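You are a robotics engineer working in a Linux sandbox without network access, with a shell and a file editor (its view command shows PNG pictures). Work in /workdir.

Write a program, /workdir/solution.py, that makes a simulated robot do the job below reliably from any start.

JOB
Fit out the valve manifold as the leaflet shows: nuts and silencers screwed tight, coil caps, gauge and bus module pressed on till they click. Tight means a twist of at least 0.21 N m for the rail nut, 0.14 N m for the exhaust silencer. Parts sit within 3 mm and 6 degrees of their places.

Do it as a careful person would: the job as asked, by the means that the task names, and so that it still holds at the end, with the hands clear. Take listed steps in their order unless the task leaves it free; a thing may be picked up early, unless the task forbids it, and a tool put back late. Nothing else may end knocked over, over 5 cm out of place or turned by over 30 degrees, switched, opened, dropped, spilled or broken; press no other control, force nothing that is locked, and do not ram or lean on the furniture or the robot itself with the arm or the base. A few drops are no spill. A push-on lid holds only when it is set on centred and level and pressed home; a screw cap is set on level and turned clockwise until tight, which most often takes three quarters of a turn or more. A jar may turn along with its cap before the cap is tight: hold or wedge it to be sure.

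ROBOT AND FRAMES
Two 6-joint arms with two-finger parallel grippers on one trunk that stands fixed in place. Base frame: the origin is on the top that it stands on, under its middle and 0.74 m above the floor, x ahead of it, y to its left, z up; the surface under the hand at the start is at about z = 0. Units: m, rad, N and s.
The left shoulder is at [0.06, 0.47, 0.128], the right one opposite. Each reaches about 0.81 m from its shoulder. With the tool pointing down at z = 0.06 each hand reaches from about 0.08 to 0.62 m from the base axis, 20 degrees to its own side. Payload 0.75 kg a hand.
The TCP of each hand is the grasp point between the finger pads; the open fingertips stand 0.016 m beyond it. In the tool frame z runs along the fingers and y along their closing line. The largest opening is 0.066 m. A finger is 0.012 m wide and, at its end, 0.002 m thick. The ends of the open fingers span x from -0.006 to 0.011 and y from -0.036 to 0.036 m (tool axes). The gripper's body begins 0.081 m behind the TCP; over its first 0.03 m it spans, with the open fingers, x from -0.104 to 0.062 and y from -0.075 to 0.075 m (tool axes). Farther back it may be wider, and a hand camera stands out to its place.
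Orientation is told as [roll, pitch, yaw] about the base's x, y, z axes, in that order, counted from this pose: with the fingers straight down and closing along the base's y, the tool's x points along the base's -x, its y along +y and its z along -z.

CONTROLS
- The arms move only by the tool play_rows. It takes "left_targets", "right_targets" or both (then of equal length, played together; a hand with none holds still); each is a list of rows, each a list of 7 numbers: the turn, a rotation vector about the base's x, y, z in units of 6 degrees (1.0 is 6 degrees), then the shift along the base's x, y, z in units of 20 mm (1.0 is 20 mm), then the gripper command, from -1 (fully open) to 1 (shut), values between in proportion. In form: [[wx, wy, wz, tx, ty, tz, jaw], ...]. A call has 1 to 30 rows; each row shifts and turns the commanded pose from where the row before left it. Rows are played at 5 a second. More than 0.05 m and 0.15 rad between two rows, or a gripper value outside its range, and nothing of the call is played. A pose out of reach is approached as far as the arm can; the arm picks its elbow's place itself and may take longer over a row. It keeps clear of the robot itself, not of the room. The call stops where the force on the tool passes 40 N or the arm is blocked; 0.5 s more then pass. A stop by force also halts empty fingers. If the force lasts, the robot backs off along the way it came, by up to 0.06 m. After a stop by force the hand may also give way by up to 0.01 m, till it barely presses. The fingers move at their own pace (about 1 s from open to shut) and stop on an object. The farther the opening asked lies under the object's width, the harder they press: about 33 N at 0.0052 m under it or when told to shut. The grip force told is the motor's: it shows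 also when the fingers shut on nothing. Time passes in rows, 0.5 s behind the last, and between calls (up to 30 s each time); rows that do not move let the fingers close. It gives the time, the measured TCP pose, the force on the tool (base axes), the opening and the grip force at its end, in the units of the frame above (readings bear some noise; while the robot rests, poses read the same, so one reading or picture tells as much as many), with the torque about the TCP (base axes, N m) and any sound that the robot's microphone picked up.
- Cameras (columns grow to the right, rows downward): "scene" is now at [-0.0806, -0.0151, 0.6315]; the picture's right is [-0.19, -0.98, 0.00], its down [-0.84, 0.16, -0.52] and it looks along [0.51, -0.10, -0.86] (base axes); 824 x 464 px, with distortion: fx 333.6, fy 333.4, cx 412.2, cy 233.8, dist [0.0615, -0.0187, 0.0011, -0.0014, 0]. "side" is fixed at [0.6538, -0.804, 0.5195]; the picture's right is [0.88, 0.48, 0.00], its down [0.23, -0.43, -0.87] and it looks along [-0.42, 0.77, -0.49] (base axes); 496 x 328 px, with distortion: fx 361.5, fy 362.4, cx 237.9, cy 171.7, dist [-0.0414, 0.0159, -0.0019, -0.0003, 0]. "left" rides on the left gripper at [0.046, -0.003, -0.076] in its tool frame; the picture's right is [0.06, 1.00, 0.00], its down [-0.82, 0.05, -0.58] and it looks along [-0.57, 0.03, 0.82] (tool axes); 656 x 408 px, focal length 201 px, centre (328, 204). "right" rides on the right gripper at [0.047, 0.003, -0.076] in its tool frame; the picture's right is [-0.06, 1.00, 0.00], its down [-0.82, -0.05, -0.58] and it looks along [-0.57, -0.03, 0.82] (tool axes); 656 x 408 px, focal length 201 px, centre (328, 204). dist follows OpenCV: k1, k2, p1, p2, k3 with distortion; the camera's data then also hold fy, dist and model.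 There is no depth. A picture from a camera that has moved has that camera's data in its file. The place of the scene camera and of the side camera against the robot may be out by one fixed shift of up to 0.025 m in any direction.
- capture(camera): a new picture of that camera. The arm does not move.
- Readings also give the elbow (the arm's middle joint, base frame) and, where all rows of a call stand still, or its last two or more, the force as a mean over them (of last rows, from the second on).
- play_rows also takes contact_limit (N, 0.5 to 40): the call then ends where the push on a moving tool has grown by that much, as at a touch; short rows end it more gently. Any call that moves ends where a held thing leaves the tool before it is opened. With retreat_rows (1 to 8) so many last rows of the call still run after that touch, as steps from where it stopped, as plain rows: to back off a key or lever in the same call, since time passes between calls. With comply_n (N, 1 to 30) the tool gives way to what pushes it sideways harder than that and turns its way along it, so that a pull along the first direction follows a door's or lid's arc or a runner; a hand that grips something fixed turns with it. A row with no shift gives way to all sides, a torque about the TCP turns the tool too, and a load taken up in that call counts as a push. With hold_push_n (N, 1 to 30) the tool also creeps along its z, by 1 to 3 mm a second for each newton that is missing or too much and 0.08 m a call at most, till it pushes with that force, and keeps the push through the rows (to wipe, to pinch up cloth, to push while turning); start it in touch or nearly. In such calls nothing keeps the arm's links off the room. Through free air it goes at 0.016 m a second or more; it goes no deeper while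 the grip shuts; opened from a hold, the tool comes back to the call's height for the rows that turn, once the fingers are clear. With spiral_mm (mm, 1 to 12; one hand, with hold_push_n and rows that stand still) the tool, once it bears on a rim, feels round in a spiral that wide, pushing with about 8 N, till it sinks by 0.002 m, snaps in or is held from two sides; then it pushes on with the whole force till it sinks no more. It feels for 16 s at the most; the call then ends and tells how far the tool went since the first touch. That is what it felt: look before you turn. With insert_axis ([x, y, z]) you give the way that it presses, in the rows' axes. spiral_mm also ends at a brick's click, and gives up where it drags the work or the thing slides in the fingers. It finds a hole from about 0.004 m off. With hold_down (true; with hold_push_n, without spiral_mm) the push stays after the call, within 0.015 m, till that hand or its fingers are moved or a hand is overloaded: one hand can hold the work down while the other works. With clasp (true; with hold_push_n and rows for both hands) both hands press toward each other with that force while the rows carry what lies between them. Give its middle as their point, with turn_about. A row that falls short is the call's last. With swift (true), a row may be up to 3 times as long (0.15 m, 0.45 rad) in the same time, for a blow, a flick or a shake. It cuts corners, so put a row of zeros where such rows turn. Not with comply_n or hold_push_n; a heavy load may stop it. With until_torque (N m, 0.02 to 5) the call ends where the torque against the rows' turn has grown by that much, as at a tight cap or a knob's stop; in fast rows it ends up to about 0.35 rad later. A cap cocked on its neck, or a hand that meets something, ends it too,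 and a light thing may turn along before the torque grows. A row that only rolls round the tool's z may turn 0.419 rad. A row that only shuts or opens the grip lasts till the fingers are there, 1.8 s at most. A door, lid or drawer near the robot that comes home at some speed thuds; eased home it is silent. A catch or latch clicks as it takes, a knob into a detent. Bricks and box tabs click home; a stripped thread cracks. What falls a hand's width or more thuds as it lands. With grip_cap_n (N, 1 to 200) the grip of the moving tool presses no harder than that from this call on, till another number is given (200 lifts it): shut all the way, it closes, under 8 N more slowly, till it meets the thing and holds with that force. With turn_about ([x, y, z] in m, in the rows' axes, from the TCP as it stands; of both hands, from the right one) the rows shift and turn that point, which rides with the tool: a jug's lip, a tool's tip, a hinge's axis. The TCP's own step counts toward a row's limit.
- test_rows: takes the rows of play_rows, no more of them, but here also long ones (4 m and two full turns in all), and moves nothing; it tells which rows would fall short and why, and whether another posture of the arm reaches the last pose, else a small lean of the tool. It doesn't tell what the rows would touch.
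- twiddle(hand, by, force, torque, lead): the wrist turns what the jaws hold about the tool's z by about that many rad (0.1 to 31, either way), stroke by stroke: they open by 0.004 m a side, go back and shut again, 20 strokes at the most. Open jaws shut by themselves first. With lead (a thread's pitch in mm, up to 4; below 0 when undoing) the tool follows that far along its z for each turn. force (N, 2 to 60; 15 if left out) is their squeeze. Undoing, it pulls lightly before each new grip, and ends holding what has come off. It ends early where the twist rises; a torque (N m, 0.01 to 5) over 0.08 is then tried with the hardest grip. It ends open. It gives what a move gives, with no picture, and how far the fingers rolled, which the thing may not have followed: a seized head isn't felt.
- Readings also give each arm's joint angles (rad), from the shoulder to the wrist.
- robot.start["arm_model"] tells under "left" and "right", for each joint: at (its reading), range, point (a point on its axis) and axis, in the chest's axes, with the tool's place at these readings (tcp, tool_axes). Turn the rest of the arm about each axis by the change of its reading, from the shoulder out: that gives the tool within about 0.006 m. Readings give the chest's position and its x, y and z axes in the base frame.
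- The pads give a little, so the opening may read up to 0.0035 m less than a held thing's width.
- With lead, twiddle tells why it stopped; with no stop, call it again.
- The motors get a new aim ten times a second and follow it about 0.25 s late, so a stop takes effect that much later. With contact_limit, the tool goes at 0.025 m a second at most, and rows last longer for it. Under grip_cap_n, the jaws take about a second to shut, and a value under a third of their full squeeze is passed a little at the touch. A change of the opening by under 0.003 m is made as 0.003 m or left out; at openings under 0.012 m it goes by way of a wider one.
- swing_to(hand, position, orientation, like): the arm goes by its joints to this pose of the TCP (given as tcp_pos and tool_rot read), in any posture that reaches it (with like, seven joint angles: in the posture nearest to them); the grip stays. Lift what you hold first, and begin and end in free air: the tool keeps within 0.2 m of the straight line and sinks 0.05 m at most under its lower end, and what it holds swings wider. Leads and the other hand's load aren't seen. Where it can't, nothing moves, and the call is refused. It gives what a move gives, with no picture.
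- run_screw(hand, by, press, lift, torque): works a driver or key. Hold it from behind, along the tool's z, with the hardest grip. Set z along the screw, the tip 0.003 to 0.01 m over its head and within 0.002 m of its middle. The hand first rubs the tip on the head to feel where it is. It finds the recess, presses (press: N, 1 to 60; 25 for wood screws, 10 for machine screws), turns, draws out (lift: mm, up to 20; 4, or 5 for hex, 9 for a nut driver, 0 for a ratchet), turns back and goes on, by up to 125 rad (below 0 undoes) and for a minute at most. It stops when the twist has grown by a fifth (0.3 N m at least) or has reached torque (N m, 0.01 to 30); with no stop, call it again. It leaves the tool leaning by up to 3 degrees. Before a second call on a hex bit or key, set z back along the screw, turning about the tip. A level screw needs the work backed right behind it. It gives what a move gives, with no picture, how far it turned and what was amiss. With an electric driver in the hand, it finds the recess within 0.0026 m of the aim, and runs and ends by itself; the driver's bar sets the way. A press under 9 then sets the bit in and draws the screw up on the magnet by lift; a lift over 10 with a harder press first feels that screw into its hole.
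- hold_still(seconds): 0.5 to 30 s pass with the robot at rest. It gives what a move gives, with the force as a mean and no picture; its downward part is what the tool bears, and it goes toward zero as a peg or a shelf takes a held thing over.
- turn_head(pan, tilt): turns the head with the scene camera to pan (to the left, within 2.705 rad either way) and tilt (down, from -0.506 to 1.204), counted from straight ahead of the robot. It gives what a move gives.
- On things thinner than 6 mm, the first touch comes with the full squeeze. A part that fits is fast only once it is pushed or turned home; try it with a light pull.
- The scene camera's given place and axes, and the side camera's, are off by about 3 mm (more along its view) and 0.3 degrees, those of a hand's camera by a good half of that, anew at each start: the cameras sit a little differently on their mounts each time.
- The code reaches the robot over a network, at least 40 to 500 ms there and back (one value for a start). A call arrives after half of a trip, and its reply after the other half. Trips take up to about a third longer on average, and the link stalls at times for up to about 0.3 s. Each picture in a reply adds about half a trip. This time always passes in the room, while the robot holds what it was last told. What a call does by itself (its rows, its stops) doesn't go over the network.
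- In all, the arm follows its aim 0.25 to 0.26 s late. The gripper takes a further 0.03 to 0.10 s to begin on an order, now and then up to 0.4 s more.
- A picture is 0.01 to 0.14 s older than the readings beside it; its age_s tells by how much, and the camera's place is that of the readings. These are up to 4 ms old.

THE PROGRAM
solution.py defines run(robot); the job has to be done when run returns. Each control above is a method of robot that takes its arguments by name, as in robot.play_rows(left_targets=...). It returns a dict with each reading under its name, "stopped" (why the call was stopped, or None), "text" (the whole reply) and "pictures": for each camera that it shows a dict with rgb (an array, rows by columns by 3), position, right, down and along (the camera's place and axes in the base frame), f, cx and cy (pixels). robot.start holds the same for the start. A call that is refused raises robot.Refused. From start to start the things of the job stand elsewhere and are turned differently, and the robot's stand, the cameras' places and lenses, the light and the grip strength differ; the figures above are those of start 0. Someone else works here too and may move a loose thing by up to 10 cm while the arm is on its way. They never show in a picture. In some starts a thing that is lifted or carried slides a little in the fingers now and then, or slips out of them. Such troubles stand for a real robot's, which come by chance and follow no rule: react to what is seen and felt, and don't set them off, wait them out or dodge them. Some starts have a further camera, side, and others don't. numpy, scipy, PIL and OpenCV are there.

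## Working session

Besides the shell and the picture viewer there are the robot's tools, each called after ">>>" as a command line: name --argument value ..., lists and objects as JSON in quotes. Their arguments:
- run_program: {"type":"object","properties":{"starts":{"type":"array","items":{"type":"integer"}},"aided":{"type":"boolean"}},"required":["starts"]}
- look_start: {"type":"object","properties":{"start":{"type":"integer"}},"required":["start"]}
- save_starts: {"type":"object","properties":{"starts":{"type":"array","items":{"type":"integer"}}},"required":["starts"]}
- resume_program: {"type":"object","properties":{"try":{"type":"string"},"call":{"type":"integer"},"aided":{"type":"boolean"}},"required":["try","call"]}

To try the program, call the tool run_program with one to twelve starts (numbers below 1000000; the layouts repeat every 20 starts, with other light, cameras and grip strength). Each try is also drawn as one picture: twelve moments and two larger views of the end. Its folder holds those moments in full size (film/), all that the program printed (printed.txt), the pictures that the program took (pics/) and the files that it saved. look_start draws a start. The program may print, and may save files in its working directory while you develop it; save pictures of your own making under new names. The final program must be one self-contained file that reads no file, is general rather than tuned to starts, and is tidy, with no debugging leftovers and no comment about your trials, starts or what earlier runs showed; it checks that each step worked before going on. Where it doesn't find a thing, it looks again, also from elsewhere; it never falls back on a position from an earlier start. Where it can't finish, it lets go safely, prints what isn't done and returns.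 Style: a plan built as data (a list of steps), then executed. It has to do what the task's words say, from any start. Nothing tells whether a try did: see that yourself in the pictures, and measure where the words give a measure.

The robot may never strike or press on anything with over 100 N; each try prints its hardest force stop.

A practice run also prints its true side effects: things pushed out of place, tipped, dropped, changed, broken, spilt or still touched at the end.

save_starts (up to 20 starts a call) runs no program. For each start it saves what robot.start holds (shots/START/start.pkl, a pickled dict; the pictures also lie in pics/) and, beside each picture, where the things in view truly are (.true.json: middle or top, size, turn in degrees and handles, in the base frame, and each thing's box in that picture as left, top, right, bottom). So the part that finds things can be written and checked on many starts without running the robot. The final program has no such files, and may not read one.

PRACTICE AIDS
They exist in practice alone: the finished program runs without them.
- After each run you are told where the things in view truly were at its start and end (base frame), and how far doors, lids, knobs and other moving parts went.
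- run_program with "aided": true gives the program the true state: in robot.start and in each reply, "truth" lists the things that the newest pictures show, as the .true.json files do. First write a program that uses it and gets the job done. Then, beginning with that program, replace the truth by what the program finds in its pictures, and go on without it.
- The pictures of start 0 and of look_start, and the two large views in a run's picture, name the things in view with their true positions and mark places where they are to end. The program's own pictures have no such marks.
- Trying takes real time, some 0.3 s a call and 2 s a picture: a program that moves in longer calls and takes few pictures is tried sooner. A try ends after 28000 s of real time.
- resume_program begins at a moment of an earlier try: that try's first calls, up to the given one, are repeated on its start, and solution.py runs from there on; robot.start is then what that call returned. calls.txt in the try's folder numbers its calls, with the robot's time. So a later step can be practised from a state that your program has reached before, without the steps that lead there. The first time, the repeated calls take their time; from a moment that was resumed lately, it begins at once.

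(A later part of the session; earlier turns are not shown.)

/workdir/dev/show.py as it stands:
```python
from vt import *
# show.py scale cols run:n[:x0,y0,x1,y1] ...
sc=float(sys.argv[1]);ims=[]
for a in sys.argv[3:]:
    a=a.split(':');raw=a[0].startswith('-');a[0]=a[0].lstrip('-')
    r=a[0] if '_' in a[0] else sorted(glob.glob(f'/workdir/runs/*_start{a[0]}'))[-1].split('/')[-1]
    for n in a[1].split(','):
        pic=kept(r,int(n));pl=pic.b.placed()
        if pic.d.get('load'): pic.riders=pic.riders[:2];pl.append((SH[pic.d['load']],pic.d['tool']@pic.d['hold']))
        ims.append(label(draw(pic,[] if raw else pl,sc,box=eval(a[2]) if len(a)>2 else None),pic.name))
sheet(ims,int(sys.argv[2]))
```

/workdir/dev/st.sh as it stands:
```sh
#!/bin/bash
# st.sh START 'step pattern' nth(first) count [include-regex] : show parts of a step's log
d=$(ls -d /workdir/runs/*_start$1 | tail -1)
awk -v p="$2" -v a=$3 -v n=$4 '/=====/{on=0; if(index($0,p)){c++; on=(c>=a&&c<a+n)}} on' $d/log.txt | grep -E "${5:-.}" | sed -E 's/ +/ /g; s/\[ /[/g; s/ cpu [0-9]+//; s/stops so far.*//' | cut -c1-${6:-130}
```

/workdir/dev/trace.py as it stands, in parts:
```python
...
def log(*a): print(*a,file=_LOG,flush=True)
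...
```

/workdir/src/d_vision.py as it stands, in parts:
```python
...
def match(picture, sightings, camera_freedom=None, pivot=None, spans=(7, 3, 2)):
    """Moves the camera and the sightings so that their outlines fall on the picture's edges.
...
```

```bash
cd /workdir && for s in 20 21 22 23 24 26 28 51; do echo "== $s"; grep -E "TROUBLE" runs/020_start$s/log.txt | sort | uniq -c | sort -rn | cut -c1-110; tail -1 runs/020_start$s/printed.txt | cut -c1-150; done
```

```text
== 20
      3 TROUBLE the rail nut can't be made out
      1 TROUBLE the coil cap does not sit right on coil 2
      1 TROUBLE the coil cap does not go into coil 2
The manifold is fitted out.
== 21
      5 TROUBLE the coil cap does not go into coil 3
      2 TROUBLE the rail nut can't be made out
      2 TROUBLE the coil cap is not where it was
      1 TROUBLE the coil cap does not sit right on coil 3
      1 TROUBLE the blue valve is not where it was
Not done: press on coil cap (coil 3); press on coil cap (coil 5)
== 22
      8 TROUBLE the gauge does not sit right on the gauge port
      5 TROUBLE the rail nut does not sit right on stud 1
      1 TROUBLE the rail nut is not where it was
      1 TROUBLE the fingers missed the clamp rail
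      1 TROUBLE the clamp rail is not where it was
      1 TROUBLE no clamp rail was found that can be gripped
Not done: press on gauge (the gauge port); press on coil cap (coil 1)
== 23
      7 TROUBLE the rail nut is not where it was
      1 TROUBLE the rail nut can't be made out
      1 TROUBLE no clamp rail was found that can be gripped
Not done: set on rail nut (stud 2); tighten rail nut (stud 2)
== 24
      8 TROUBLE the exhaust silencer is not where it was
      3 TROUBLE the left arm was stopped on its way
Not done: set on exhaust silencer (exhaust 2); tighten exhaust silencer (exhaust 2)
== 26
      2 TROUBLE the coil cap does not sit right on coil 3
      1 TROUBLE the rail nut is not where it was
      1 TROUBLE the left arm was stopped on its way
      1 TROUBLE the gauge is not where it was
      1 TROUBLE the coil cap does not go into coil 3
The manifold is fitted out.
== 28
      8 TROUBLE the rail nut is not where it was
      1 TROUBLE the right arm was stopped on its way
Not done: set on rail nut (stud 2); tighten rail nut (stud 2)
== 51
      1 TROUBLE the blue valve slipped out of the fingers
The manifold is fitted out.
```

```bash
cd /workdir && dev/st.sh 26 'coil cap (coil 1)' 1 1 . 170; dev/st.sh 26 'gauge (the' 1 1 . 170
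```

```text
===== press on coil cap (coil 1)
 choose left cost 0.7 coil 1 [81.3 -117.8 -1.1] slant 0
1304.5 l n12 [83.7 -117.4 100.3] F [0. -5. 7.] Mz -0.03 op 51.0/0
1305.5 l n0 [82.8 -118.6 75.3] F [-0. 33. -5.] Mz -0.02 op 51.0/0
1306.5 l n1 [82.5 -119.5 75.5] F [-1. 34. -5.] Mz -0.03 op 51.0/0
 pic 164
 check coil cap 0.90 d=0.15 [81.9 -117.6 -1.2] moved [0.7 0.3 -0.1] lean 0
1308.0 l n1 [82.4 -119.7 75.6] F [-0. 29. -4.] Mz -0.07 op 36.2/0
1309.2 l n2 [81.5 -118. 58.1] F [-2. 34. -4.] Mz 0.07 op 36.2/0
1310.2 l n0 [81.5 -117.5 47.6] F [-2. 28. -1.] Mz 0.04 op 36.2/0
1311.4 l n2 [81.9 -116.5 29.5] F [2. -38. 0.] Mz 0.00 op 36.2/0
1312.4 l n0 [81.6 -118.3 26. ] F [0. -17. 2.] Mz 0.05 op 36.2/0
1313.4 l n0 [82.2 -119.3 25.9] F [0. -2. 5.] Mz 0.00 op 36.2/0
1314.4 l n0 [81.9 -116.8 20.7] F [-1. 4. 2.] Mz -0.02 op 36.2/0
 pick miss [-0.1 0.9 -1.1] cost 0.6
1315.7 l n1 [81.4 -116. 18.6] F [0. -10. 8.] Mz -0.01 op 17.3/31
1317.2 l n15 [81.7 -114.8 44. ] F [-2. 34. -5.] Mz -0.05 op 17.3/30 stopped in row 4 (left hand): the force on the tool passed its limit at 40 N (the readings are from af
1318.2 l n0 [81.9 -114.8 43.1] F [-1. 21. -6.] Mz -0.02 op 17.3/31
TROUBLE the left arm was stopped on its way
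===== press on gauge (the gauge port)
 choose right cost 5.4 the gauge port [300.9 -283.6 19.9] slant 60
1187.6 l n15 [360.9 444.3 250.1] F [15. -2. 6.] Mz -0.06 op 47.0/0
1188.6 l n0 [360.6 445.3 250. ] F [12. -2. 6.] Mz -0.01 op 47.0/0
1195.1 r n28 [339.7 -290.8 100.5] F [5. 2. 5.] Mz 0.04 op 30.2/0
1196.1 r n0 [338.9 -291.2 74.6] F [4. 2. 5.] Mz 0.01 op 30.2/0
1197.5 r n1 [338.2 -291.2 73. ] F [4. 1. 5.] Mz 0.02 op 59.4/0
 pic 151
 check gauge 0.66 d=0.12 [371.7 -258.5 19.8] moved [70.8 25.1 -0.1] lean 90
 check coil cap 0.84 d=0.16 [363. -172.1 0.2] moved [1.4 -0.4 0.7] lean 0
1202.9 r n15 [363.8 -299.2 96.8] F [2. 1. 7.] Mz 0.24 op 59.4/0
1203.9 r n0 [365.3 -299.4 75.1] F [3. -1. 5.] Mz 0.26 op 59.4/0
 pic 152
 check gauge 0.51 d=0.12 [339.5 -205.1 -0.3] moved [-32.2 53.4 -20.1] lean 0
TROUBLE the gauge is not where it was
```

```bash
cd /workdir && for s in 20 26 51 21; do echo "== $s"; awk '/===== press on/{on=1} on' runs/020_start$s/log.txt | grep -E "=====|hover|down|lowered|pushed|snap|pop|confirm|locate|TROUBLE" | sed -E 's/ +/ /g; s/\[ /[/g; s/^[0-9.]+ [lr] n[0-9]+ .*(heard.*)/\1/' | cut -c1-125 | head -75; done
```

```text
== 20
===== press on bus module (the connector)
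 hover r[-0. -0. 0.1] t[0. -0.3 9. ] slant 3
 down r[-0.1 0.1 -0. ] t[-1.1 -0.4 5.9] to 6.7
 down r[-0.2 0.1 -0. ] t[-1.3 -0.3 5. ] to 4.1
 down r[-0.1 0.1 -0. ] t[-1.2 -0.4 3.3] to 1.6
 down r[-0.1 0.1 -0. ] t[-1.3 -0.5 1.9] to -1.0
 lowered bus module False r[-0.1 1.9 -0. ] t[-2.3 -0.5 1.8] None
 hover r[-0.1 -0.1 -0.2] t[0. -0.4 7.6] slant 5
 down r[0.1 -0.2 0.2] t[0.5 0.1 7.2] to 6.7
 down r[0.1 -0.2 -0.1] t[0.6 -0. 7.3] to 4.1
 lowered bus module False r[0.1 0. -0.1] t[0.4 -0. 7.4] None
heard: snap stopped in row 2 (left hand): it sank and bears again, or is held from two sides; the commanded pose is now the m
 locate bus module 0.91 r[-0.1 1.1 0.2] t[-0.4 0.4 0.3] None
 confirm the connector True r[0.7 0.2 -0.1] t[-2.1 -0.1 -0.6]
===== press on gauge (the gauge port)
 hover r[0. -0. 0.1] t[-0.2 0.2 13.8] slant 0
 down r[0.3 0. -0. ] t[-0.2 1.2 5.8] to 9.0
 down r[0.3 0. -0. ] t[-0. 0.6 6.3] to 6.5
 down r[-0. 0. 0.] t[-0.1 0.4 2.5] to 4.0
 down r[-0.1 0. 0. ] t[-0.1 0.2 2.6] to 1.5
 down r[-0.2 0. 0. ] t[-0.1 0.1 2.5] to -1.0
 lowered gauge True r[0.4 -0. 0. ] t[-0.1 0.3 2.5] None
 pushed 6
 pushed 12
heard: snap
 pushed 17
 locate gauge 0.80 r[0.1 0.6 0.2] t[0.1 0.2 0.8] None
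 confirm the gauge port True r[0.4 -0.6 -135.2] t[0.4 -0.5 1.9]
===== press on coil cap (coil 1)
 hover r[0.2 -0. -0. ] t[0.2 0.2 9.4] slant 1
 down r[-0.2 -0. -0. ] t[0. -0.5 5.5] to 7.0
 down r[-0.1 -0. -0.1] t[-0.1 -0.5 5.4] to 4.3
 down r[0.2 0.4 0. ] t[-0.2 -0.2 5.5] to 1.7
 lowered coil cap False r[0.2 0.6 -0. ] t[-0.3 -0.2 5.4] ([0.328, -0.015, 0.078], 0.0, 1, [0.066, 0.091])
 hover r[0.2 -0. 0.1] t[0.2 -0.1 11.9] slant 1
 down r[-0.1 0.1 0. ] t[-0.7 -0.5 5.4] to 7.0
 down r[-0.1 0.1 0. ] t[-0.7 -0.6 5.4] to 4.3
 down r[0.1 0.3 0. ] t[-0.8 -0.4 5.4] to 1.7
 lowered coil cap False r[0.2 0.5 -0. ] t[-0.8 -0.4 5.4] ([0.328, -0.014, 0.078], 0.0, 1, [0.066, 0.091])
 lowered coil cap True r[0.6 1.2 -0.1] t[-0.2 1.6 -1.3] ([0.33, -0.015, 0.072], 0.0, 2, [0.059, 0.085])
 pushed 6
 pushed 12
heard: snap
 pushed 17
 locate coil cap 0.77 r[-0.7 -1.7 0. ] t[-0.3 -0.2 -3.6] ([0.33, -0.015, 0.071], -1.0, 0, [0.058, 0.083])
 confirm coil 1 True r[-0.7 -0.1 -0.5] t[-0.4 1.2 -6. ]
===== press on coil cap (coil 2)
 hover r[-0. -0.1 0.2] t[0.2 0.2 9.5] slant 3
 down r[0.2 0. -0. ] t[0.3 0.4 5.4] to 7.0
 down r[0.2 -0.1 -0. ] t[0.4 0.5 5.3] to 4.3
 down r[0.2 0.2 -0.1] t[0. 0.9 0.8] to 1.7
 down r[0.1 -0. -0.1] t[0.3 0.9 -0.7] to -1.0
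 lowered coil cap False r[10.9 -0.2 0.3] t[0.2 11.2 -8.3] ([0.33, -0.049, 0.072], 180.0, 1, [0.059, 0.084])
 hover r[0.1 -0.3 0.3] t[-0. -0.2 11.7] slant 4
 down r[-0.4 0. -0.1] t[0.2 -0.9 5.8] to 7.0
 down r[0. 0.1 -0.1] t[-0.5 -0.3 5.6] to 4.3
 down r[0.3 0.1 -0. ] t[-0.5 0.7 4.9] to 1.7
 lowered coil cap False r[0.3 0.3 -0. ] t[-0.6 0.6 5.1] ([0.329, -0.048, 0.077], 180.0, 1, [0.065, 0.09])
 lowered coil cap False r[8.4 0. 0.4] t[-0.4 7.5 -5. ] ([0.33, -0.049, 0.072], 180.0, 2, [0.059, 0.085])
 hover r[-0.1 -0.3 -0. ] t[0.9 0.2 8.1] slant 3
 down r[-0. -0.1 -0. ] t[0.5 0.3 8. ] to 7.0
 down r[0.3 0.1 -0.1] t[0.4 0.5 4.9] to 4.3
 down r[0.3 0.2 0.1] t[0.1 0.8 4.6] to 1.7
 down r[0.1 -0. -0. ] t[0.3 1.3 -1.1] to -1.0
 lowered coil cap False r[8.5 -0.2 0.4] t[0.4 7.7 -5. ] ([0.33, -0.049, 0.072], 179.0, 1, [0.059, 0.084])
heard: snap stopped in row 2 (right hand): it sank and bears again, or is held from two sides; the commanded pose is now the 
 locate coil cap 0.60 r[-5.2 -0.1 -0.6] t[-0.3 -4.6 3.2] ([0.33, -0.049, 0.071], 179.0, 0, [0.058, 0.083])
 confirm coil 2 False r[3.3 0.2 -0. ] t[-0.3 2.8 -3.4]
TROUBLE the coil cap does not sit right on coil 2
===== press on coil cap (coil 2)
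heard: pop
 hover r[-0.1 -0.1 0.1] t[0.4 -0.1 11.7] slant 4
 down r[0.1 0.1 0.1] t[-0.1 0.2 5.2] to 7.0
 down r[0.1 -0. -0.2] t[0. 0.4 5.1] to 4.3
 down r[0.1 0.2 -0.1] t[-0.2 0.6 4.9] to 1.7
== 26
===== press on bus module (the connector)
 hover r[-0.3 0.2 -0. ] t[-0.5 -0.2 10.5] slant 1
 down r[0. 0.1 -0. ] t[-0.9 -0.1 6.3] to 6.7
 down r[-0.1 0.2 -0. ] t[-1. -0.1 5.3] to 4.1
 down r[0. 0. 0.] t[-1. -0.2 3.4] to 1.6
 down r[0. 0. 0.] t[-1. -0.2 2.9] to -1.0
 lowered bus module True r[0. 0.2 0. ] t[-1.2 -0.2 2.9] None
 pushed 6
heard: snap
 pushed 12
 locate bus module 0.89 r[0.1 0.1 0. ] t[-0.1 0.2 1.1] None
 confirm the connector True r[0.1 0.2 0.1] t[-1.1 -0.2 0.4]
===== press on gauge (the gauge port)
TROUBLE the gauge is not where it was
===== press on gauge (the gauge port)
 hover r[-0.3 -0. 0.1] t[0.1 -0.3 9.9] slant 1
 down r[0.1 -0.1 0.1] t[0.3 0.5 9.8] to 9.0
 down r[0.1 0.1 -0.1] t[-0.2 -1.2 2.8] to 6.5
 down r[-0.4 -0. -0.1] t[0.2 -1.1 2.9] to 4.0
 down r[-0.2 -0. -0.1] t[0.1 -0.6 2.6] to 1.5
 down r[-0. -0. 0.3] t[0.2 -0.2 2.3] to -1.0
 lowered gauge True r[-1.2 -0. 0.3] t[0.2 -0.7 2.4] None
 pushed 6
 pushed 12
heard: snap
 pushed 17
 locate gauge 0.79 r[-0.5 -0.1 0.8] t[0. -0.5 0.5] None
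 confirm the gauge port True r[-1.6 0.5 -43.8] t[-0.9 -1.1 1.9]
===== press on coil cap (coil 1)
TROUBLE the left arm was stopped on its way
===== press on coil cap (coil 1)
 hover r[-0.3 -0.1 0. ] t[-0.2 -0.7 2.9] slant 1
 down r[-0.1 -0.1 0. ] t[-0.3 -0.4 -1.2] to -1.0
 down r[-0. -0. 0.] t[-0.3 -0.2 -1.3] to -2.0
 locate coil cap 0.91 r[-1.1 -0.3 -0.2] t[0.6 -0.2 -0.8] ([0.398, 0.302, 0.013], -29.0, 0, [0.0, 0.025])
 hover r[-0.1 0.2 0.1] t[-0.3 -0.2 9.2] slant 0
 down r[0.2 -0.3 -0.1] t[1.2 0.4 8.3] to 7.0
 down r[-0. -0.2 -0.1] t[0.6 -0.3 5.6] to 4.3
 down r[0.1 -0.3 -0.1] t[0.6 -0.2 5.4] to 1.7
 lowered coil cap False r[0.4 -0.2 -0.2] t[0.5 -0.1 5.3] ([0.329, 0.135, 0.078], 0.0, 2, [0.065, 0.091])
 hover r[-0.1 0.1 -0. ] t[-0.3 -0.1 10. ] slant 0
 down r[0. -0. -0.] t[-0.7 -0.4 6.4] to 7.0
 down r[0.3 -0.2 -0.1] t[0.2 0.7 4.9] to 4.3
 down r[0. -0.1 0.1] t[-0.3 0.7 1.5] to 1.7
 down r[-0. -0. 0.1] t[-0.4 0.4 -0.5] to -1.0
 lowered coil cap False r[2.8 -0.1 0.2] t[-0.5 3.8 -3.8] ([0.33, 0.135, 0.072], 0.0, 1, [0.059, 0.085])
heard: snap stopped in row 2 (left hand): it sank and bears again, or is held from two sides; the commanded pose is now the m
 locate coil cap 0.83 r[-2.9 0.1 -0.7] t[0.1 -3. 2.7] ([0.33, 0.135, 0.071], 0.0, 0, [0.058, 0.083])
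 confirm coil 1 True r[0.3 -0.2 -0.4] t[-0. 1.1 -2.5]
===== press on coil cap (coil 2)
 hover r[0.2 -0.2 0.1] t[0.2 0.1 11.1] slant 18
 down r[0.1 0.1 -0.3] t[-0.9 0.3 5.6] to 7.0
 down r[-0.2 0.2 0.1] t[-0.6 0.7 0.5] to 4.3
 down r[0.2 -0. 0.1] t[-0.7 0.9 0.4] to 1.7
 lowered coil cap False r[12.6 0. 0.1] t[-0.7 8.6 -0.7] ([0.33, 0.1, 0.072], -90.0, 4, [0.059, 0.085])
 hover r[0.2 -0.2 -0.2] t[0.4 0.1 7.9] slant 17
 down r[0.4 -0.1 0.2] t[-0.2 0.7 7.4] to 7.0
 down r[0.2 -0.1 -0.2] t[0.1 0.1 6.8] to 4.3
 down r[0.5 -0.1 0.1] t[-0.2 0.4 6.5] to 1.7
 lowered coil cap False r[0.7 0.2 -0.1] t[-0.3 0.3 6.7] ([0.33, 0.101, 0.078], -89.0, 3, [0.065, 0.091])
 lowered coil cap True r[0.6 0.6 0.1] t[-0.9 -0.5 1.1] ([0.33, 0.101, 0.072], -89.0, 3, [0.059, 0.085])
 pushed 6
 pushed 12
 pushed 17
 pushed 22
 pushed 26
 locate coil cap 0.84 r[-1.5 1.4 -1.3] t[-0.2 -0.4 -2.1] ([0.33, 0.101, 0.072], -89.0, 0, [0.059, 0.084])
 confirm coil 2 True r[-1.4 0.2 88.9] t[1.7 -1.3 1.9]
heard: snap
 pushed 6
===== press on coil cap (coil 3)
 hover r[0.1 0. -0.1] t[-0. 0.7 11.3] slant 7
 down r[-0.1 -0.1 -0.2] t[0.6 0.1 6.8] to 7.0
 down r[-0.3 -0.2 0.2] t[0.7 -0.3 9.2] to 4.3
 lowered coil cap False r[-0.3 0.2 0.2] t[0.6 -0.3 9.2] ([0.331, 0.068, 0.082], -90.0, 1, [0.069, 0.095])
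== 51
===== press on bus module (the connector)
 hover r[-0.1 -0.1 0.1] t[0.1 0.2 9.6] slant 0
 down r[0.2 -0.1 0.2] t[1.3 -0.1 4.8] to 6.7
 down r[0.1 -0.1 0.1] t[1.3 -0. 4.8] to 4.1
 down r[0. -0.3 0. ] t[1.2 -0. 4.7] to 1.6
 lowered bus module False r[0.1 -0.4 0. ] t[1.4 0. 4.7] None
 hover r[-0. -0.2 -0.1] t[0.3 0.2 11.2] slant 0
 down r[0. 0.2 -0.1] t[-0.5 -0. 7.6] to 6.7
 down r[-0.1 0.2 0.2] t[-0.5 -0.1 7.5] to 4.1
 lowered bus module False r[-0. 0.1 0.2] t[-0.5 -0.1 7.5] None
heard: snap stopped in row 2 (left hand): it sank and bears again, or is held from two sides; the commanded pose is now the m
 locate bus module 0.87 r[-0. -1.2 -0.1] t[0.6 0. 1. ] None
 confirm the connector True r[-0.4 1.2 -179.8] t[-1.3 0.1 0.3]
===== press on gauge (the gauge port)
 hover r[-0.1 0.1 -0.1] t[-0.1 -0.3 11.4] slant 14
 down r[-0.1 0.1 0. ] t[-0.3 -0.2 11.4] to 9.0
 down r[0.4 -0. 0.1] t[-0.1 1. 11.1] to 6.5
 lowered gauge False r[0.1 -0.3 0. ] t[0.1 0.7 10.7] None
 hover r[0.2 -0. 0.2] t[0.4 0.2 12.9] slant 10
 down r[0.2 0.1 -0.2] t[-0.3 0.8 9.7] to 9.0
 down r[0.5 0.1 -0.1] t[-0.3 1.2 9.7] to 6.5
 lowered gauge False r[-1.6 -1.9 0.2] t[0.4 0.1 9.7] None
 lowered gauge False r[3.9 -5.7 2.1] t[1.3 0.4 9.4] None
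 hover r[0. -0.1 0. ] t[0.4 -0.1 12.1] slant 13
 down r[0. 0.1 -0.1] t[0. -0.4 9.2] to 9.0
 down r[0. 0. 0.] t[0.7 -0. 4.8] to 6.5
 down r[0. 0. 0.] t[-0. -0. 3.4] to 4.0
 down r[0.1 -0. -0.1] t[0.2 0.1 2.5] to 1.5
 down r[0.1 0.1 -0. ] t[0.2 0.1 2.5] to -1.0
 lowered gauge True r[-1.9 0.2 0.4] t[0.1 -1. 2.5] None
 pushed 6
heard: snap
 pushed 12
 locate gauge 0.88 r[0.4 0.3 0.6] t[0. 0.3 0.4] None
 confirm the gauge port True r[-1.3 -0.8 46.5] t[1.3 -0.4 1.7]
===== press on coil cap (coil 1)
 hover r[-0.2 -0. -0.3] t[-0.2 -0.5 10.1] slant 2
 down r[0.1 -0. 0. ] t[-0.5 0.7 5.8] to 7.0
 down r[0.1 -0. 0. ] t[-0.2 0.6 5.9] to 4.3
 down r[-0.3 -0.4 0. ] t[0.3 -0.3 5. ] to 1.7
 lowered coil cap False r[-0.2 -0.5 -0.1] t[0.4 -0.4 4.9] ([0.329, -0.015, 0.078], -90.0, 2, [0.065, 0.09])
 hover r[-0.3 -0. 0. ] t[-0.1 -1.1 9.3] slant 2
 down r[-0.1 -0. 0. ] t[-0.5 0.1 5. ] to 7.0
 down r[0. -0.2 -0. ] t[-0.4 -0. 4.9] to 4.3
 down r[-0.1 -0. -0.1] t[0.5 -1. 1.2] to 1.7
 down r[-0.3 -0.3 -0.1] t[0.1 -1.1 -0.9] to -1.0
 lowered coil cap True r[-0.3 -0.4 -0.1] t[0.1 -1.1 -0.9] ([0.33, -0.015, 0.072], -90.0, 2, [0.059, 0.085])
 pushed 6
heard: snap
 pushed 12
 locate coil cap 0.81 r[0.5 0.1 -0.5] t[-0.3 0. -0.2] ([0.33, -0.015, 0.071], -91.0, 0, [0.058, 0.083])
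 confirm coil 1 True r[0.7 0.7 179.2] t[-0.1 0.8 -2.5]
===== press on coil cap (coil 2)
 hover r[0.1 -0.2 -0. ] t[0.4 0.2 9. ] slant 1
 down r[0.1 0.2 -0. ] t[-0.7 0. 7.5] to 7.0
 down r[0. 0.1 0.1] t[-0.2 -0.3 6. ] to 4.3
 down r[-0.3 -0.2 0.1] t[0. -0.5 0.1] to 1.7
 down r[0.4 0.1 0. ] t[0. -0.4 0.3] to -1.0
 lowered coil cap True r[0.5 -0. 0.2] t[-0. -0.3 0.1] ([0.33, -0.049, 0.072], 90.0, 2, [0.059, 0.085])
 pushed 6
 pushed 12
heard: snap
 pushed 17
 locate coil cap 0.71 r[-0.8 -0.8 -0.2] t[-0.2 0.3 -1.2] ([0.33, -0.049, 0.071], 90.0, 0, [0.058, 0.083])
 confirm coil 2 True r[-0.2 -0.6 0. ] t[-0.4 -0.4 -2.4]
===== press on coil cap (coil 3)
 hover r[0.1 -0. -0.1] t[-0.1 -0.2 9.4] slant 15
 down r[-0.1 0.1 -0.1] t[0.5 -0.2 6. ] to 7.0
 down r[0.1 -0.4 -0. ] t[0.3 0.2 3. ] to 4.3
 down r[-0.2 0.1 -0. ] t[-0.3 -0. 1.6] to 1.7
 down r[-0.1 0.2 -0. ] t[-0.3 -0.3 0.6] to -1.0
 lowered coil cap True r[-0.1 0.2 -0.1] t[-0.3 -0.3 0.5] ([0.33, -0.082, 0.072], -180.0, 1, [0.059, 0.084])
 pushed 6
heard: snap
 pushed 12
== 21
===== press on bus module (the connector)
 hover r[-0. 0. -0.] t[-0.1 -0.3 9.5] slant 1
 down r[-0. 0.2 -0. ] t[-0.9 -0.4 5.1] to 6.7
 down r[-0. 0.2 -0. ] t[-0.8 -0.3 4.9] to 4.1
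 down r[-0. 0.2 -0. ] t[-0.7 -0.2 4.2] to 1.6
 down r[-0. 0. -0.] t[-0.8 -0.3 3.1] to -1.0
 lowered bus module False r[-0.1 1. -0.2] t[-1.1 -0.3 3. ] None
 hover r[-0. 0.1 -0.1] t[-1.1 -0.6 8.2] slant 1
 down r[-0.2 0.3 -0.1] t[-0.8 -0.2 7. ] to 6.7
 down r[0. 0.2 -0. ] t[-1.1 -0.3 2.9] to 4.1
 down r[0. 0.2 -0. ] t[-1.1 -0.2 2.9] to 1.6
 down r[0. 0.2 -0. ] t[-1.1 -0.2 2.5] to -1.0
 lowered bus module True r[-0. 0.4 -0.1] t[-1.3 -0.2 2.5] None
 pushed 6
heard: snap
 pushed 12
 locate bus module 0.90 r[0.1 0. 0. ] t[0.2 -0.1 1.1] None
 confirm the connector True r[-0. 0.5 -0.1] t[-1.2 -0.3 -0.1]
===== press on gauge (the gauge port)
 hover r[0.1 0. 0. ] t[0.3 0. 12.8] slant 9
 down r[0.1 0.1 0.1] t[0.3 -0.6 6.6] to 9.0
 down r[-0.3 -0.1 -0. ] t[-0.3 0.1 6.1] to 6.5
 down r[-0.1 -0.1 0.1] t[0.2 -0.7 2.5] to 4.0
 down r[0.1 -0. -0.1] t[0.2 -0.6 2. ] to 1.5
 down r[0.1 0.2 0.3] t[-0.2 -0.1 2. ] to -1.0
 lowered gauge True r[-0.1 0.3 0.2] t[-0.3 -0.1 2. ] None
 pushed 6
heard: snap
 pushed 12
 locate gauge 0.68 r[-1.3 -0.5 0.7] t[0.4 -1.8 -5.1] None
 confirm the gauge port True r[-1.6 0. 30.7] t[0.9 -1.7 -4.6]
===== press on coil cap (coil 1)
 hover r[-0.1 0.1 0.2] t[-0. 0.2 12.4] slant 18
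 down r[0. -0.1 -0.1] t[1.1 -0.4 8. ] to 7.0
 down r[0.2 -0.1 -0.1] t[0.6 0.6 4.7] to 4.3
 down r[0.2 -0. 0.2] t[0.3 0.8 0.4] to 1.7
 down r[0.1 -0. -0.1] t[0.4 1. -0.2] to -1.0
 lowered coil cap False r[1.2 -0.4 0.2] t[0.7 4.6 -2.5] ([0.33, 0.084, 0.072], 90.0, 4, [0.059, 0.085])
 hover r[0. -0.1 -0. ] t[0.3 -0.2 9.8] slant 19
 down r[-0.2 0.1 -0.1] t[-0.1 -0.6 5.6] to 7.0
 down r[0.3 -0.1 0.2] t[0.3 0.9 2.8] to 4.3
 down r[0.3 -0.1 -0.1] t[0.1 0.8 1.5] to 1.7
 down r[0.3 -0.2 0.1] t[0.2 0.8 -0.3] to -1.0
 lowered coil cap False r[1.7 -0.6 0.3] t[0.6 4.5 -2.5] ([0.33, 0.084, 0.072], 90.0, 5, [0.059, 0.085])
heard: snap stopped in row 2 (right hand): it sank and bears again, or is held from two sides; the commanded pose is now the 
 locate coil cap 0.82 r[-5.1 1.2 -0.5] t[-0.5 -4.7 1.4] ([0.33, 0.085, 0.071], 90.0, 0, [0.058, 0.083])
 confirm coil 1 True r[-3.1 -2.2 89.8] t[-0.3 0.5 -2.9]
===== press on coil cap (coil 2)
 hover r[-0. 0.1 -0. ] t[-0.3 -0.1 11.7] slant 10
 down r[0. -0. 0.3] t[0.7 -0.3 6. ] to 7.0
 down r[-0.2 0. 0. ] t[-0.1 -0.5 3. ] to 4.3
 down r[-0.3 0. -0.1] t[-0.2 -0.5 1.1] to 1.7
 down r[-0.1 0.3 0. ] t[-0. -0.5 0.1] to -1.0
 lowered coil cap True r[0.2 -0. 0.2] t[0.2 -0.3 0.2] ([0.33, 0.05, 0.072], -180.0, 3, [0.059, 0.085])
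 pushed 6
 pushed 12
heard: snap
 pushed 17
 locate coil cap 0.60 r[1.4 -0.7 -0. ] t[-0.4 -0.6 -1.3] ([0.33, 0.051, 0.071], 180.0, 0, [0.058, 0.083])
 confirm coil 2 True r[0.5 -1.6 -89.8] t[-0.7 0.2 -2.5]
===== press on coil cap (coil 3)
 hover r[0.2 -0.3 -0. ] t[1.3 0.8 8.2] slant 2
 down r[-0.2 -0.1 -0. ] t[0.2 -0.6 5.8] to 7.0
 down r[0. -0.1 -0.1] t[0.2 -0.1 5.8] to 4.3
 down r[0.1 0.1 0. ] t[-0.4 0.2 2.1] to 1.7
 down r[0.1 0.2 -0. ] t[-0.5 0.4 -0.8] to -1.0
 lowered coil cap False r[9.4 0. 0.3] t[-0.2 6.8 -4.3] ([0.329, 0.017, 0.072], 90.0, 2, [0.059, 0.084])
 hover r[-0.2 0.1 -0. ] t[0.1 -0.6 8.9] slant 2
 down r[0.2 -0.3 0.1] t[0.4 1.3 5.6] to 7.0
 down r[0.1 0. 0. ] t[-0.5 0.5 3.4] to 4.3
 down r[0.1 0.1 0.1] t[-0.6 0.3 3.6] to 1.7
 down r[0.1 0.3 -0.1] t[-0.3 0.7 1. ] to -1.0
 lowered coil cap False r[9.5 0.2 0.2] t[0. 7.1 -2.4] ([0.329, 0.017, 0.075], 89.0, 2, [0.062, 0.087])
heard: snap stopped in row 2 (right hand): it sank and bears again, or is held from two sides; the commanded pose is now the 
 locate coil cap 0.57 r[-3.3 0.1 1.2] t[-0.7 -3.1 5.6] ([0.33, 0.017, 0.071], 89.0, 0, [0.058, 0.083])
```

```bash
cd /workdir && dev/st.sh 20 'coil cap (coil 2)' 1 1 'pic|load sup|lowered|locate' 120 | head -40
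```

```text
 pic 181
 pick miss [0.3 -0.4 -1.3] cost 0.1
 load sup 0.82>0.82 ext 52 change [-0.1 1.3 0. ] [-0.4 -0.1 0.5]
 pic 182
 load sup 0.87>0.87 ext 52 change [0.1 1.6 -0.1] [0.8 -0.1 1.5]
 pic 183
 load sup 0.80>0.80 ext 52 change [-0. 0. 0.1] [-0.3 0.1 0.6]
 pic 184
 load sup 0.64>0.84 ext 31 change [0.1 -10.8 -0.3] [-9.8 0.2 8.1]
 pic 185
 lowered coil cap False r[10.9 -0.2 0.3] t[0.2 11.2 -8.3] ([0.33, -0.049, 0.072], 180.0, 1, [0.059, 0.084])
 load sup 0.52>0.75 ext 48 change [0.1 20.2 -0.1] [8.7 0. -3.2]
 pic 186
 load sup 0.78>0.89 ext 53 change [-0.3 -8.3 0.3] [1. -0.1 -4.2]
 pic 187
 load sup 0.80>0.80 ext 52 change [-0.1 -0.6 0. ] [0.1 -0. -0.2]
 pic 188
 load sup 0.80>0.80 ext 50 change [-0.2 -0. -0. ] [0.2 0.1 -0.3]
 pic 189
 lowered coil cap False r[0.3 0.3 -0. ] t[-0.6 0.6 5.1] ([0.329, -0.048, 0.077], 180.0, 1, [0.065, 0.09])
 load sup 0.69>0.83 ext 32 change [0.1 -8. -0.4] [-6. 0.1 4.3]
 pic 190
 lowered coil cap False r[8.4 0. 0.4] t[-0.4 7.5 -5. ] ([0.33, -0.049, 0.072], 180.0, 2, [0.059, 0.085])
 load sup 0.64>0.89 ext 51 change [-0.1 10.7 0.1] [5. -0.1 -1.7]
 pic 191
 load sup 0.91>0.91 ext 53 change [0. -1.6 0. ] [0.7 -0. -1.7]
 pic 192
 load sup 0.80>0.80 ext 52 change [-0.1 -1.1 -0. ] [0.1 0.1 -0.5]
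 pic 193
 load sup 0.62>0.81 ext 30 change [0.1 -8.4 -0.4] [-6.1 -0. 4.2]
 pic 194
 lowered coil cap False r[8.5 -0.2 0.4] t[0.4 7.7 -5. ] ([0.33, -0.049, 0.072], 179.0, 1, [0.059, 0.084])
 pic 195
 locate coil cap 0.60 r[-5.2 -0.1 -0.6] t[-0.3 -4.6 3.2] ([0.33, -0.049, 0.071], 179.0, 0, [0.058, 0.083])
```

```bash
cd /workdir/dev && export OMP_NUM_THREADS=1 && python show.py 4 3 20:184,185,195:270,110,390,260 -20:184,185,195:270,110,390,260
```

```text
(no output)
```

View /workdir/v/a.png

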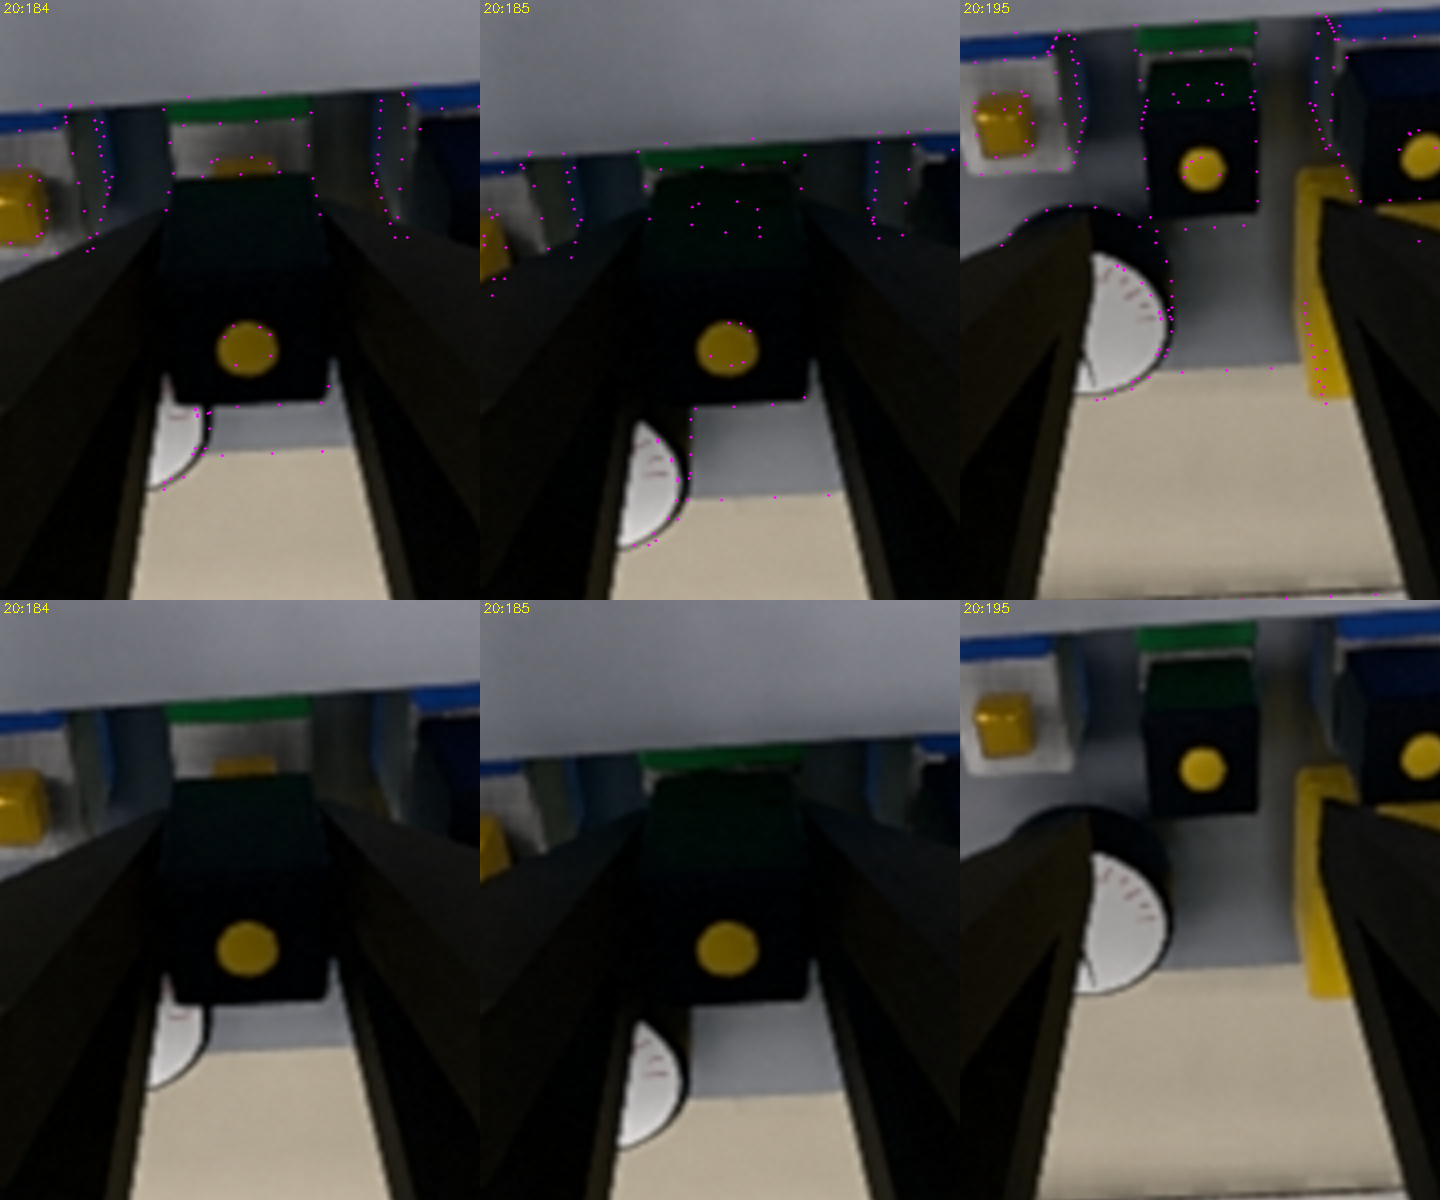

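```bash
cd /workdir && cat > dev/t40.py <<'E'
import re,glob,sys,numpy as np
np.set_printoptions(precision=1,suppress=True,linewidth=200)
rows=[]
for d in sorted(glob.glob('runs/%s_*'%sys.argv[1])):
    kind=None;k=0
    for l in open(d+'/log.txt'):
        if l.startswith('====='): kind=re.sub(r'===== (set|press) on | \(.*','',l.strip())
        if 'pick miss' in l: k=0
        m=re.match(r'  load sup (\S+)>(\S+) ext (\S+) change \[(.*?)\] \[(.*?)\]',l)
        if m: k+=1;rows.append([d[-2:],kind,k,float(m[1]),float(m[2]),float(m[3]),np.array(m[4].split()+m[5].split(),float)])
        m=re.match(r'  pic (\d+)',l)
        if m and rows and len(rows[-1])==7: rows[-1].append(int(m[1]))
for kind in sorted({r[1] for r in rows}):
    for name,f in (('first',lambda k:k==1),('2-3',lambda k:k in(2,3))):
        R=[r for r in rows if r[1]==kind and f(r[2])];a=np.array([r[6] for r in R])
        print(kind,name,len(R),'sup %.2f min %.2f'%(np.mean([r[4] for r in R]),min(r[4] for r in R)),'med',np.median(a,0),'sd',a.std(0))
for r in rows:
    if r[2]<=3 and r[1]!='coil cap' and (abs(r[6][1])>4 or np.abs(r[6][3:]).max()>3): print(*r)
E
python dev/t40.py 020
```

```text
numpy/_core/fromnumeric.py:3860: RuntimeWarning: Mean of empty slice.
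  return _methods._mean(a, axis=axis, dtype=dtype,
numpy/_core/_methods.py:144: RuntimeWarning: invalid value encountered in scalar divide
  ret = ret.dtype.type(ret / rcount)
Traceback (most recent call last):
  File "/workdir/dev/t40.py", line 16, in <module>
    print(kind,name,len(R),'sup %.2f min %.2f'%(np.mean([r[4] for r in R]),min(r[4] for r in R)),'med',np.median(a,0),'sd',a.std(0))
                                                                           ~~~^^^^^^^^^^^^^^^^^
ValueError: min() iterable argument is empty
```

```bash
cd /workdir && sed -i 's/^        print(kind,name/        if R: print(kind,name/' dev/t40.py && python dev/t40.py 020 2>/dev/null
```

```text
blanking plate first 9 sup 0.76 min 0.70 med [ 0.   0.   0.  -0.2  0.1  0.2] sd [0.2 1.1 0.2 0.7 0.2 1.1]
blanking plate 2-3 18 sup 0.71 min 0.65 med [-0.1  0.   0.   0.   0.   0. ] sd [0.1 0.3 0.1 0.1 0.1 0.2]
blue valve first 29 sup 0.91 min 0.77 med [ 0.  -0.1  0.  -0.1  0.   0. ] sd [0.8 1.4 0.2 0.9 0.2 1.6]
blue valve 2-3 58 sup 0.89 min 0.65 med [0. 0. 0. 0. 0. 0.] sd [0.2 0.5 0.1 0.2 0.1 0.1]
bus module first 5 sup 0.96 min 0.93 med [ 0.3 -0.1  0.1 -0.3 -0.3  0.6] sd [0.1 1.4 0.1 0.6 0.1 0.7]
bus module 2-3 10 sup 0.95 min 0.92 med [0. 0. 0. 0. 0. 0.] sd [0.1 0.  0.  0.  0.  0. ]
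clamp rail first 8 sup 0.95 min 0.86 med [ 0.  -0.2  0.1 -0.1 -0.1 -0.9] sd [0.1 0.3 0.3 0.6 0.2 0.7]
clamp rail 2-3 16 sup 0.97 min 0.87 med [ 0.   0.1  0.   0.1  0.  -0.2] sd [0.1 0.2 0.  0.3 0.1 0.4]
coil cap first 29 sup 0.87 min 0.68 med [-0.2  0.9  0.  -0.1  0.  -0.1] sd [0.4 1.  0.2 0.8 0.1 1.2]
coil cap 2-3 58 sup 0.87 min 0.70 med [-0.1  0.1  0.   0.1  0.   0. ] sd [0.2 0.4 0.1 0.3 0.1 0.7]
exhaust silencer first 11 sup 0.96 min 0.93 med [ 0.3 -0.7  0.  -0.7  0.  -1. ] sd [0.9 0.5 0.1 1.2 0.2 1.6]
exhaust silencer 2-3 22 sup 0.95 min 0.91 med [ 0.1 -0.1  0.  -0.1  0.   0. ] sd [0.2 0.3 0.1 0.1 0.1 0.2]
gauge first 12 sup 0.96 min 0.63 med [ 0.5 -0.1  0.  -1.4  0.  -0.5] sd [0.3 3.9 0.1 1.6 0.2 2.3]
gauge 2-3 24 sup 0.95 min 0.64 med [0. 0. 0. 0. 0. 0.] sd [0.2 0.  0.1 0.1 0.1 0. ]
green valve first 18 sup 0.82 min 0.60 med [ 0.2  0.   0.1 -0.2  0.   0.1] sd [0.5 0.6 0.2 0.6 0.2 1.1]
green valve 2-3 36 sup 0.79 min 0.54 med [0. 0. 0. 0. 0. 0.] sd [0.2 0.2 0.2 0.1 0.1 0.1]
rail nut first 20 sup 0.69 min 0.56 med [ 0.   0.  -0.1 -0.3 -0.1 -0.2] sd [0.1 3.2 0.2 0.8 0.2 2.2]
rail nut 2-3 40 sup 0.69 min 0.56 med [0. 0. 0. 0. 0. 0.] sd [0.1 0.6 0.2 0.3 0.  0.4]
21 blue valve 1 0.96 0.96 208.0 [-0.2  4.5  0.   1.6  0.1  2.5] 26
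22 rail nut 1 0.7 0.7 77.0 [ 0.3  1.1 -0.1 -1.1 -0.6  3.9] 77
22 rail nut 1 0.7 0.7 82.0 [ 0.   1.1  0.1 -1.2 -0.2  4.3] 83
22 rail nut 1 0.71 0.71 80.0 [ 0.   1.3 -0.2 -1.1 -0.4  4.5] 89
22 rail nut 1 0.71 0.71 77.0 [-0.  -0.  -0.1 -1.  -0.4  4.4] 95
22 rail nut 1 0.56 0.64 84.0 [ -0.2 -14.5  -0.1  -3.3  -0.3   4.6] 106
22 exhaust silencer 1 0.97 0.97 82.0 [ 0.6 -1.6  0.  -4.2  0.1  2.5] 162
22 gauge 1 0.37 0.99 185.0 [ 0.8 -0.6  0.2 -3.3 -0.  -3.4] 240
28 blue valve 1 0.99 0.99 193.0 [-0.7  0.1 -0.3 -0.1  0.2  3.1] 25
28 blue valve 1 0.47 0.98 158.0 [ 0.4 -0.2  0.4 -3.6 -0.2 -3.4] 48
51 blue valve 1 0.85 0.96 233.0 [ 3.8 -3.3 -0.5  0.1 -1.1  4.6] 63
51 gauge 1 0.47 0.63 185.0 [  0.7 -13.9   0.   -6.   -0.6   6.4] 162
```

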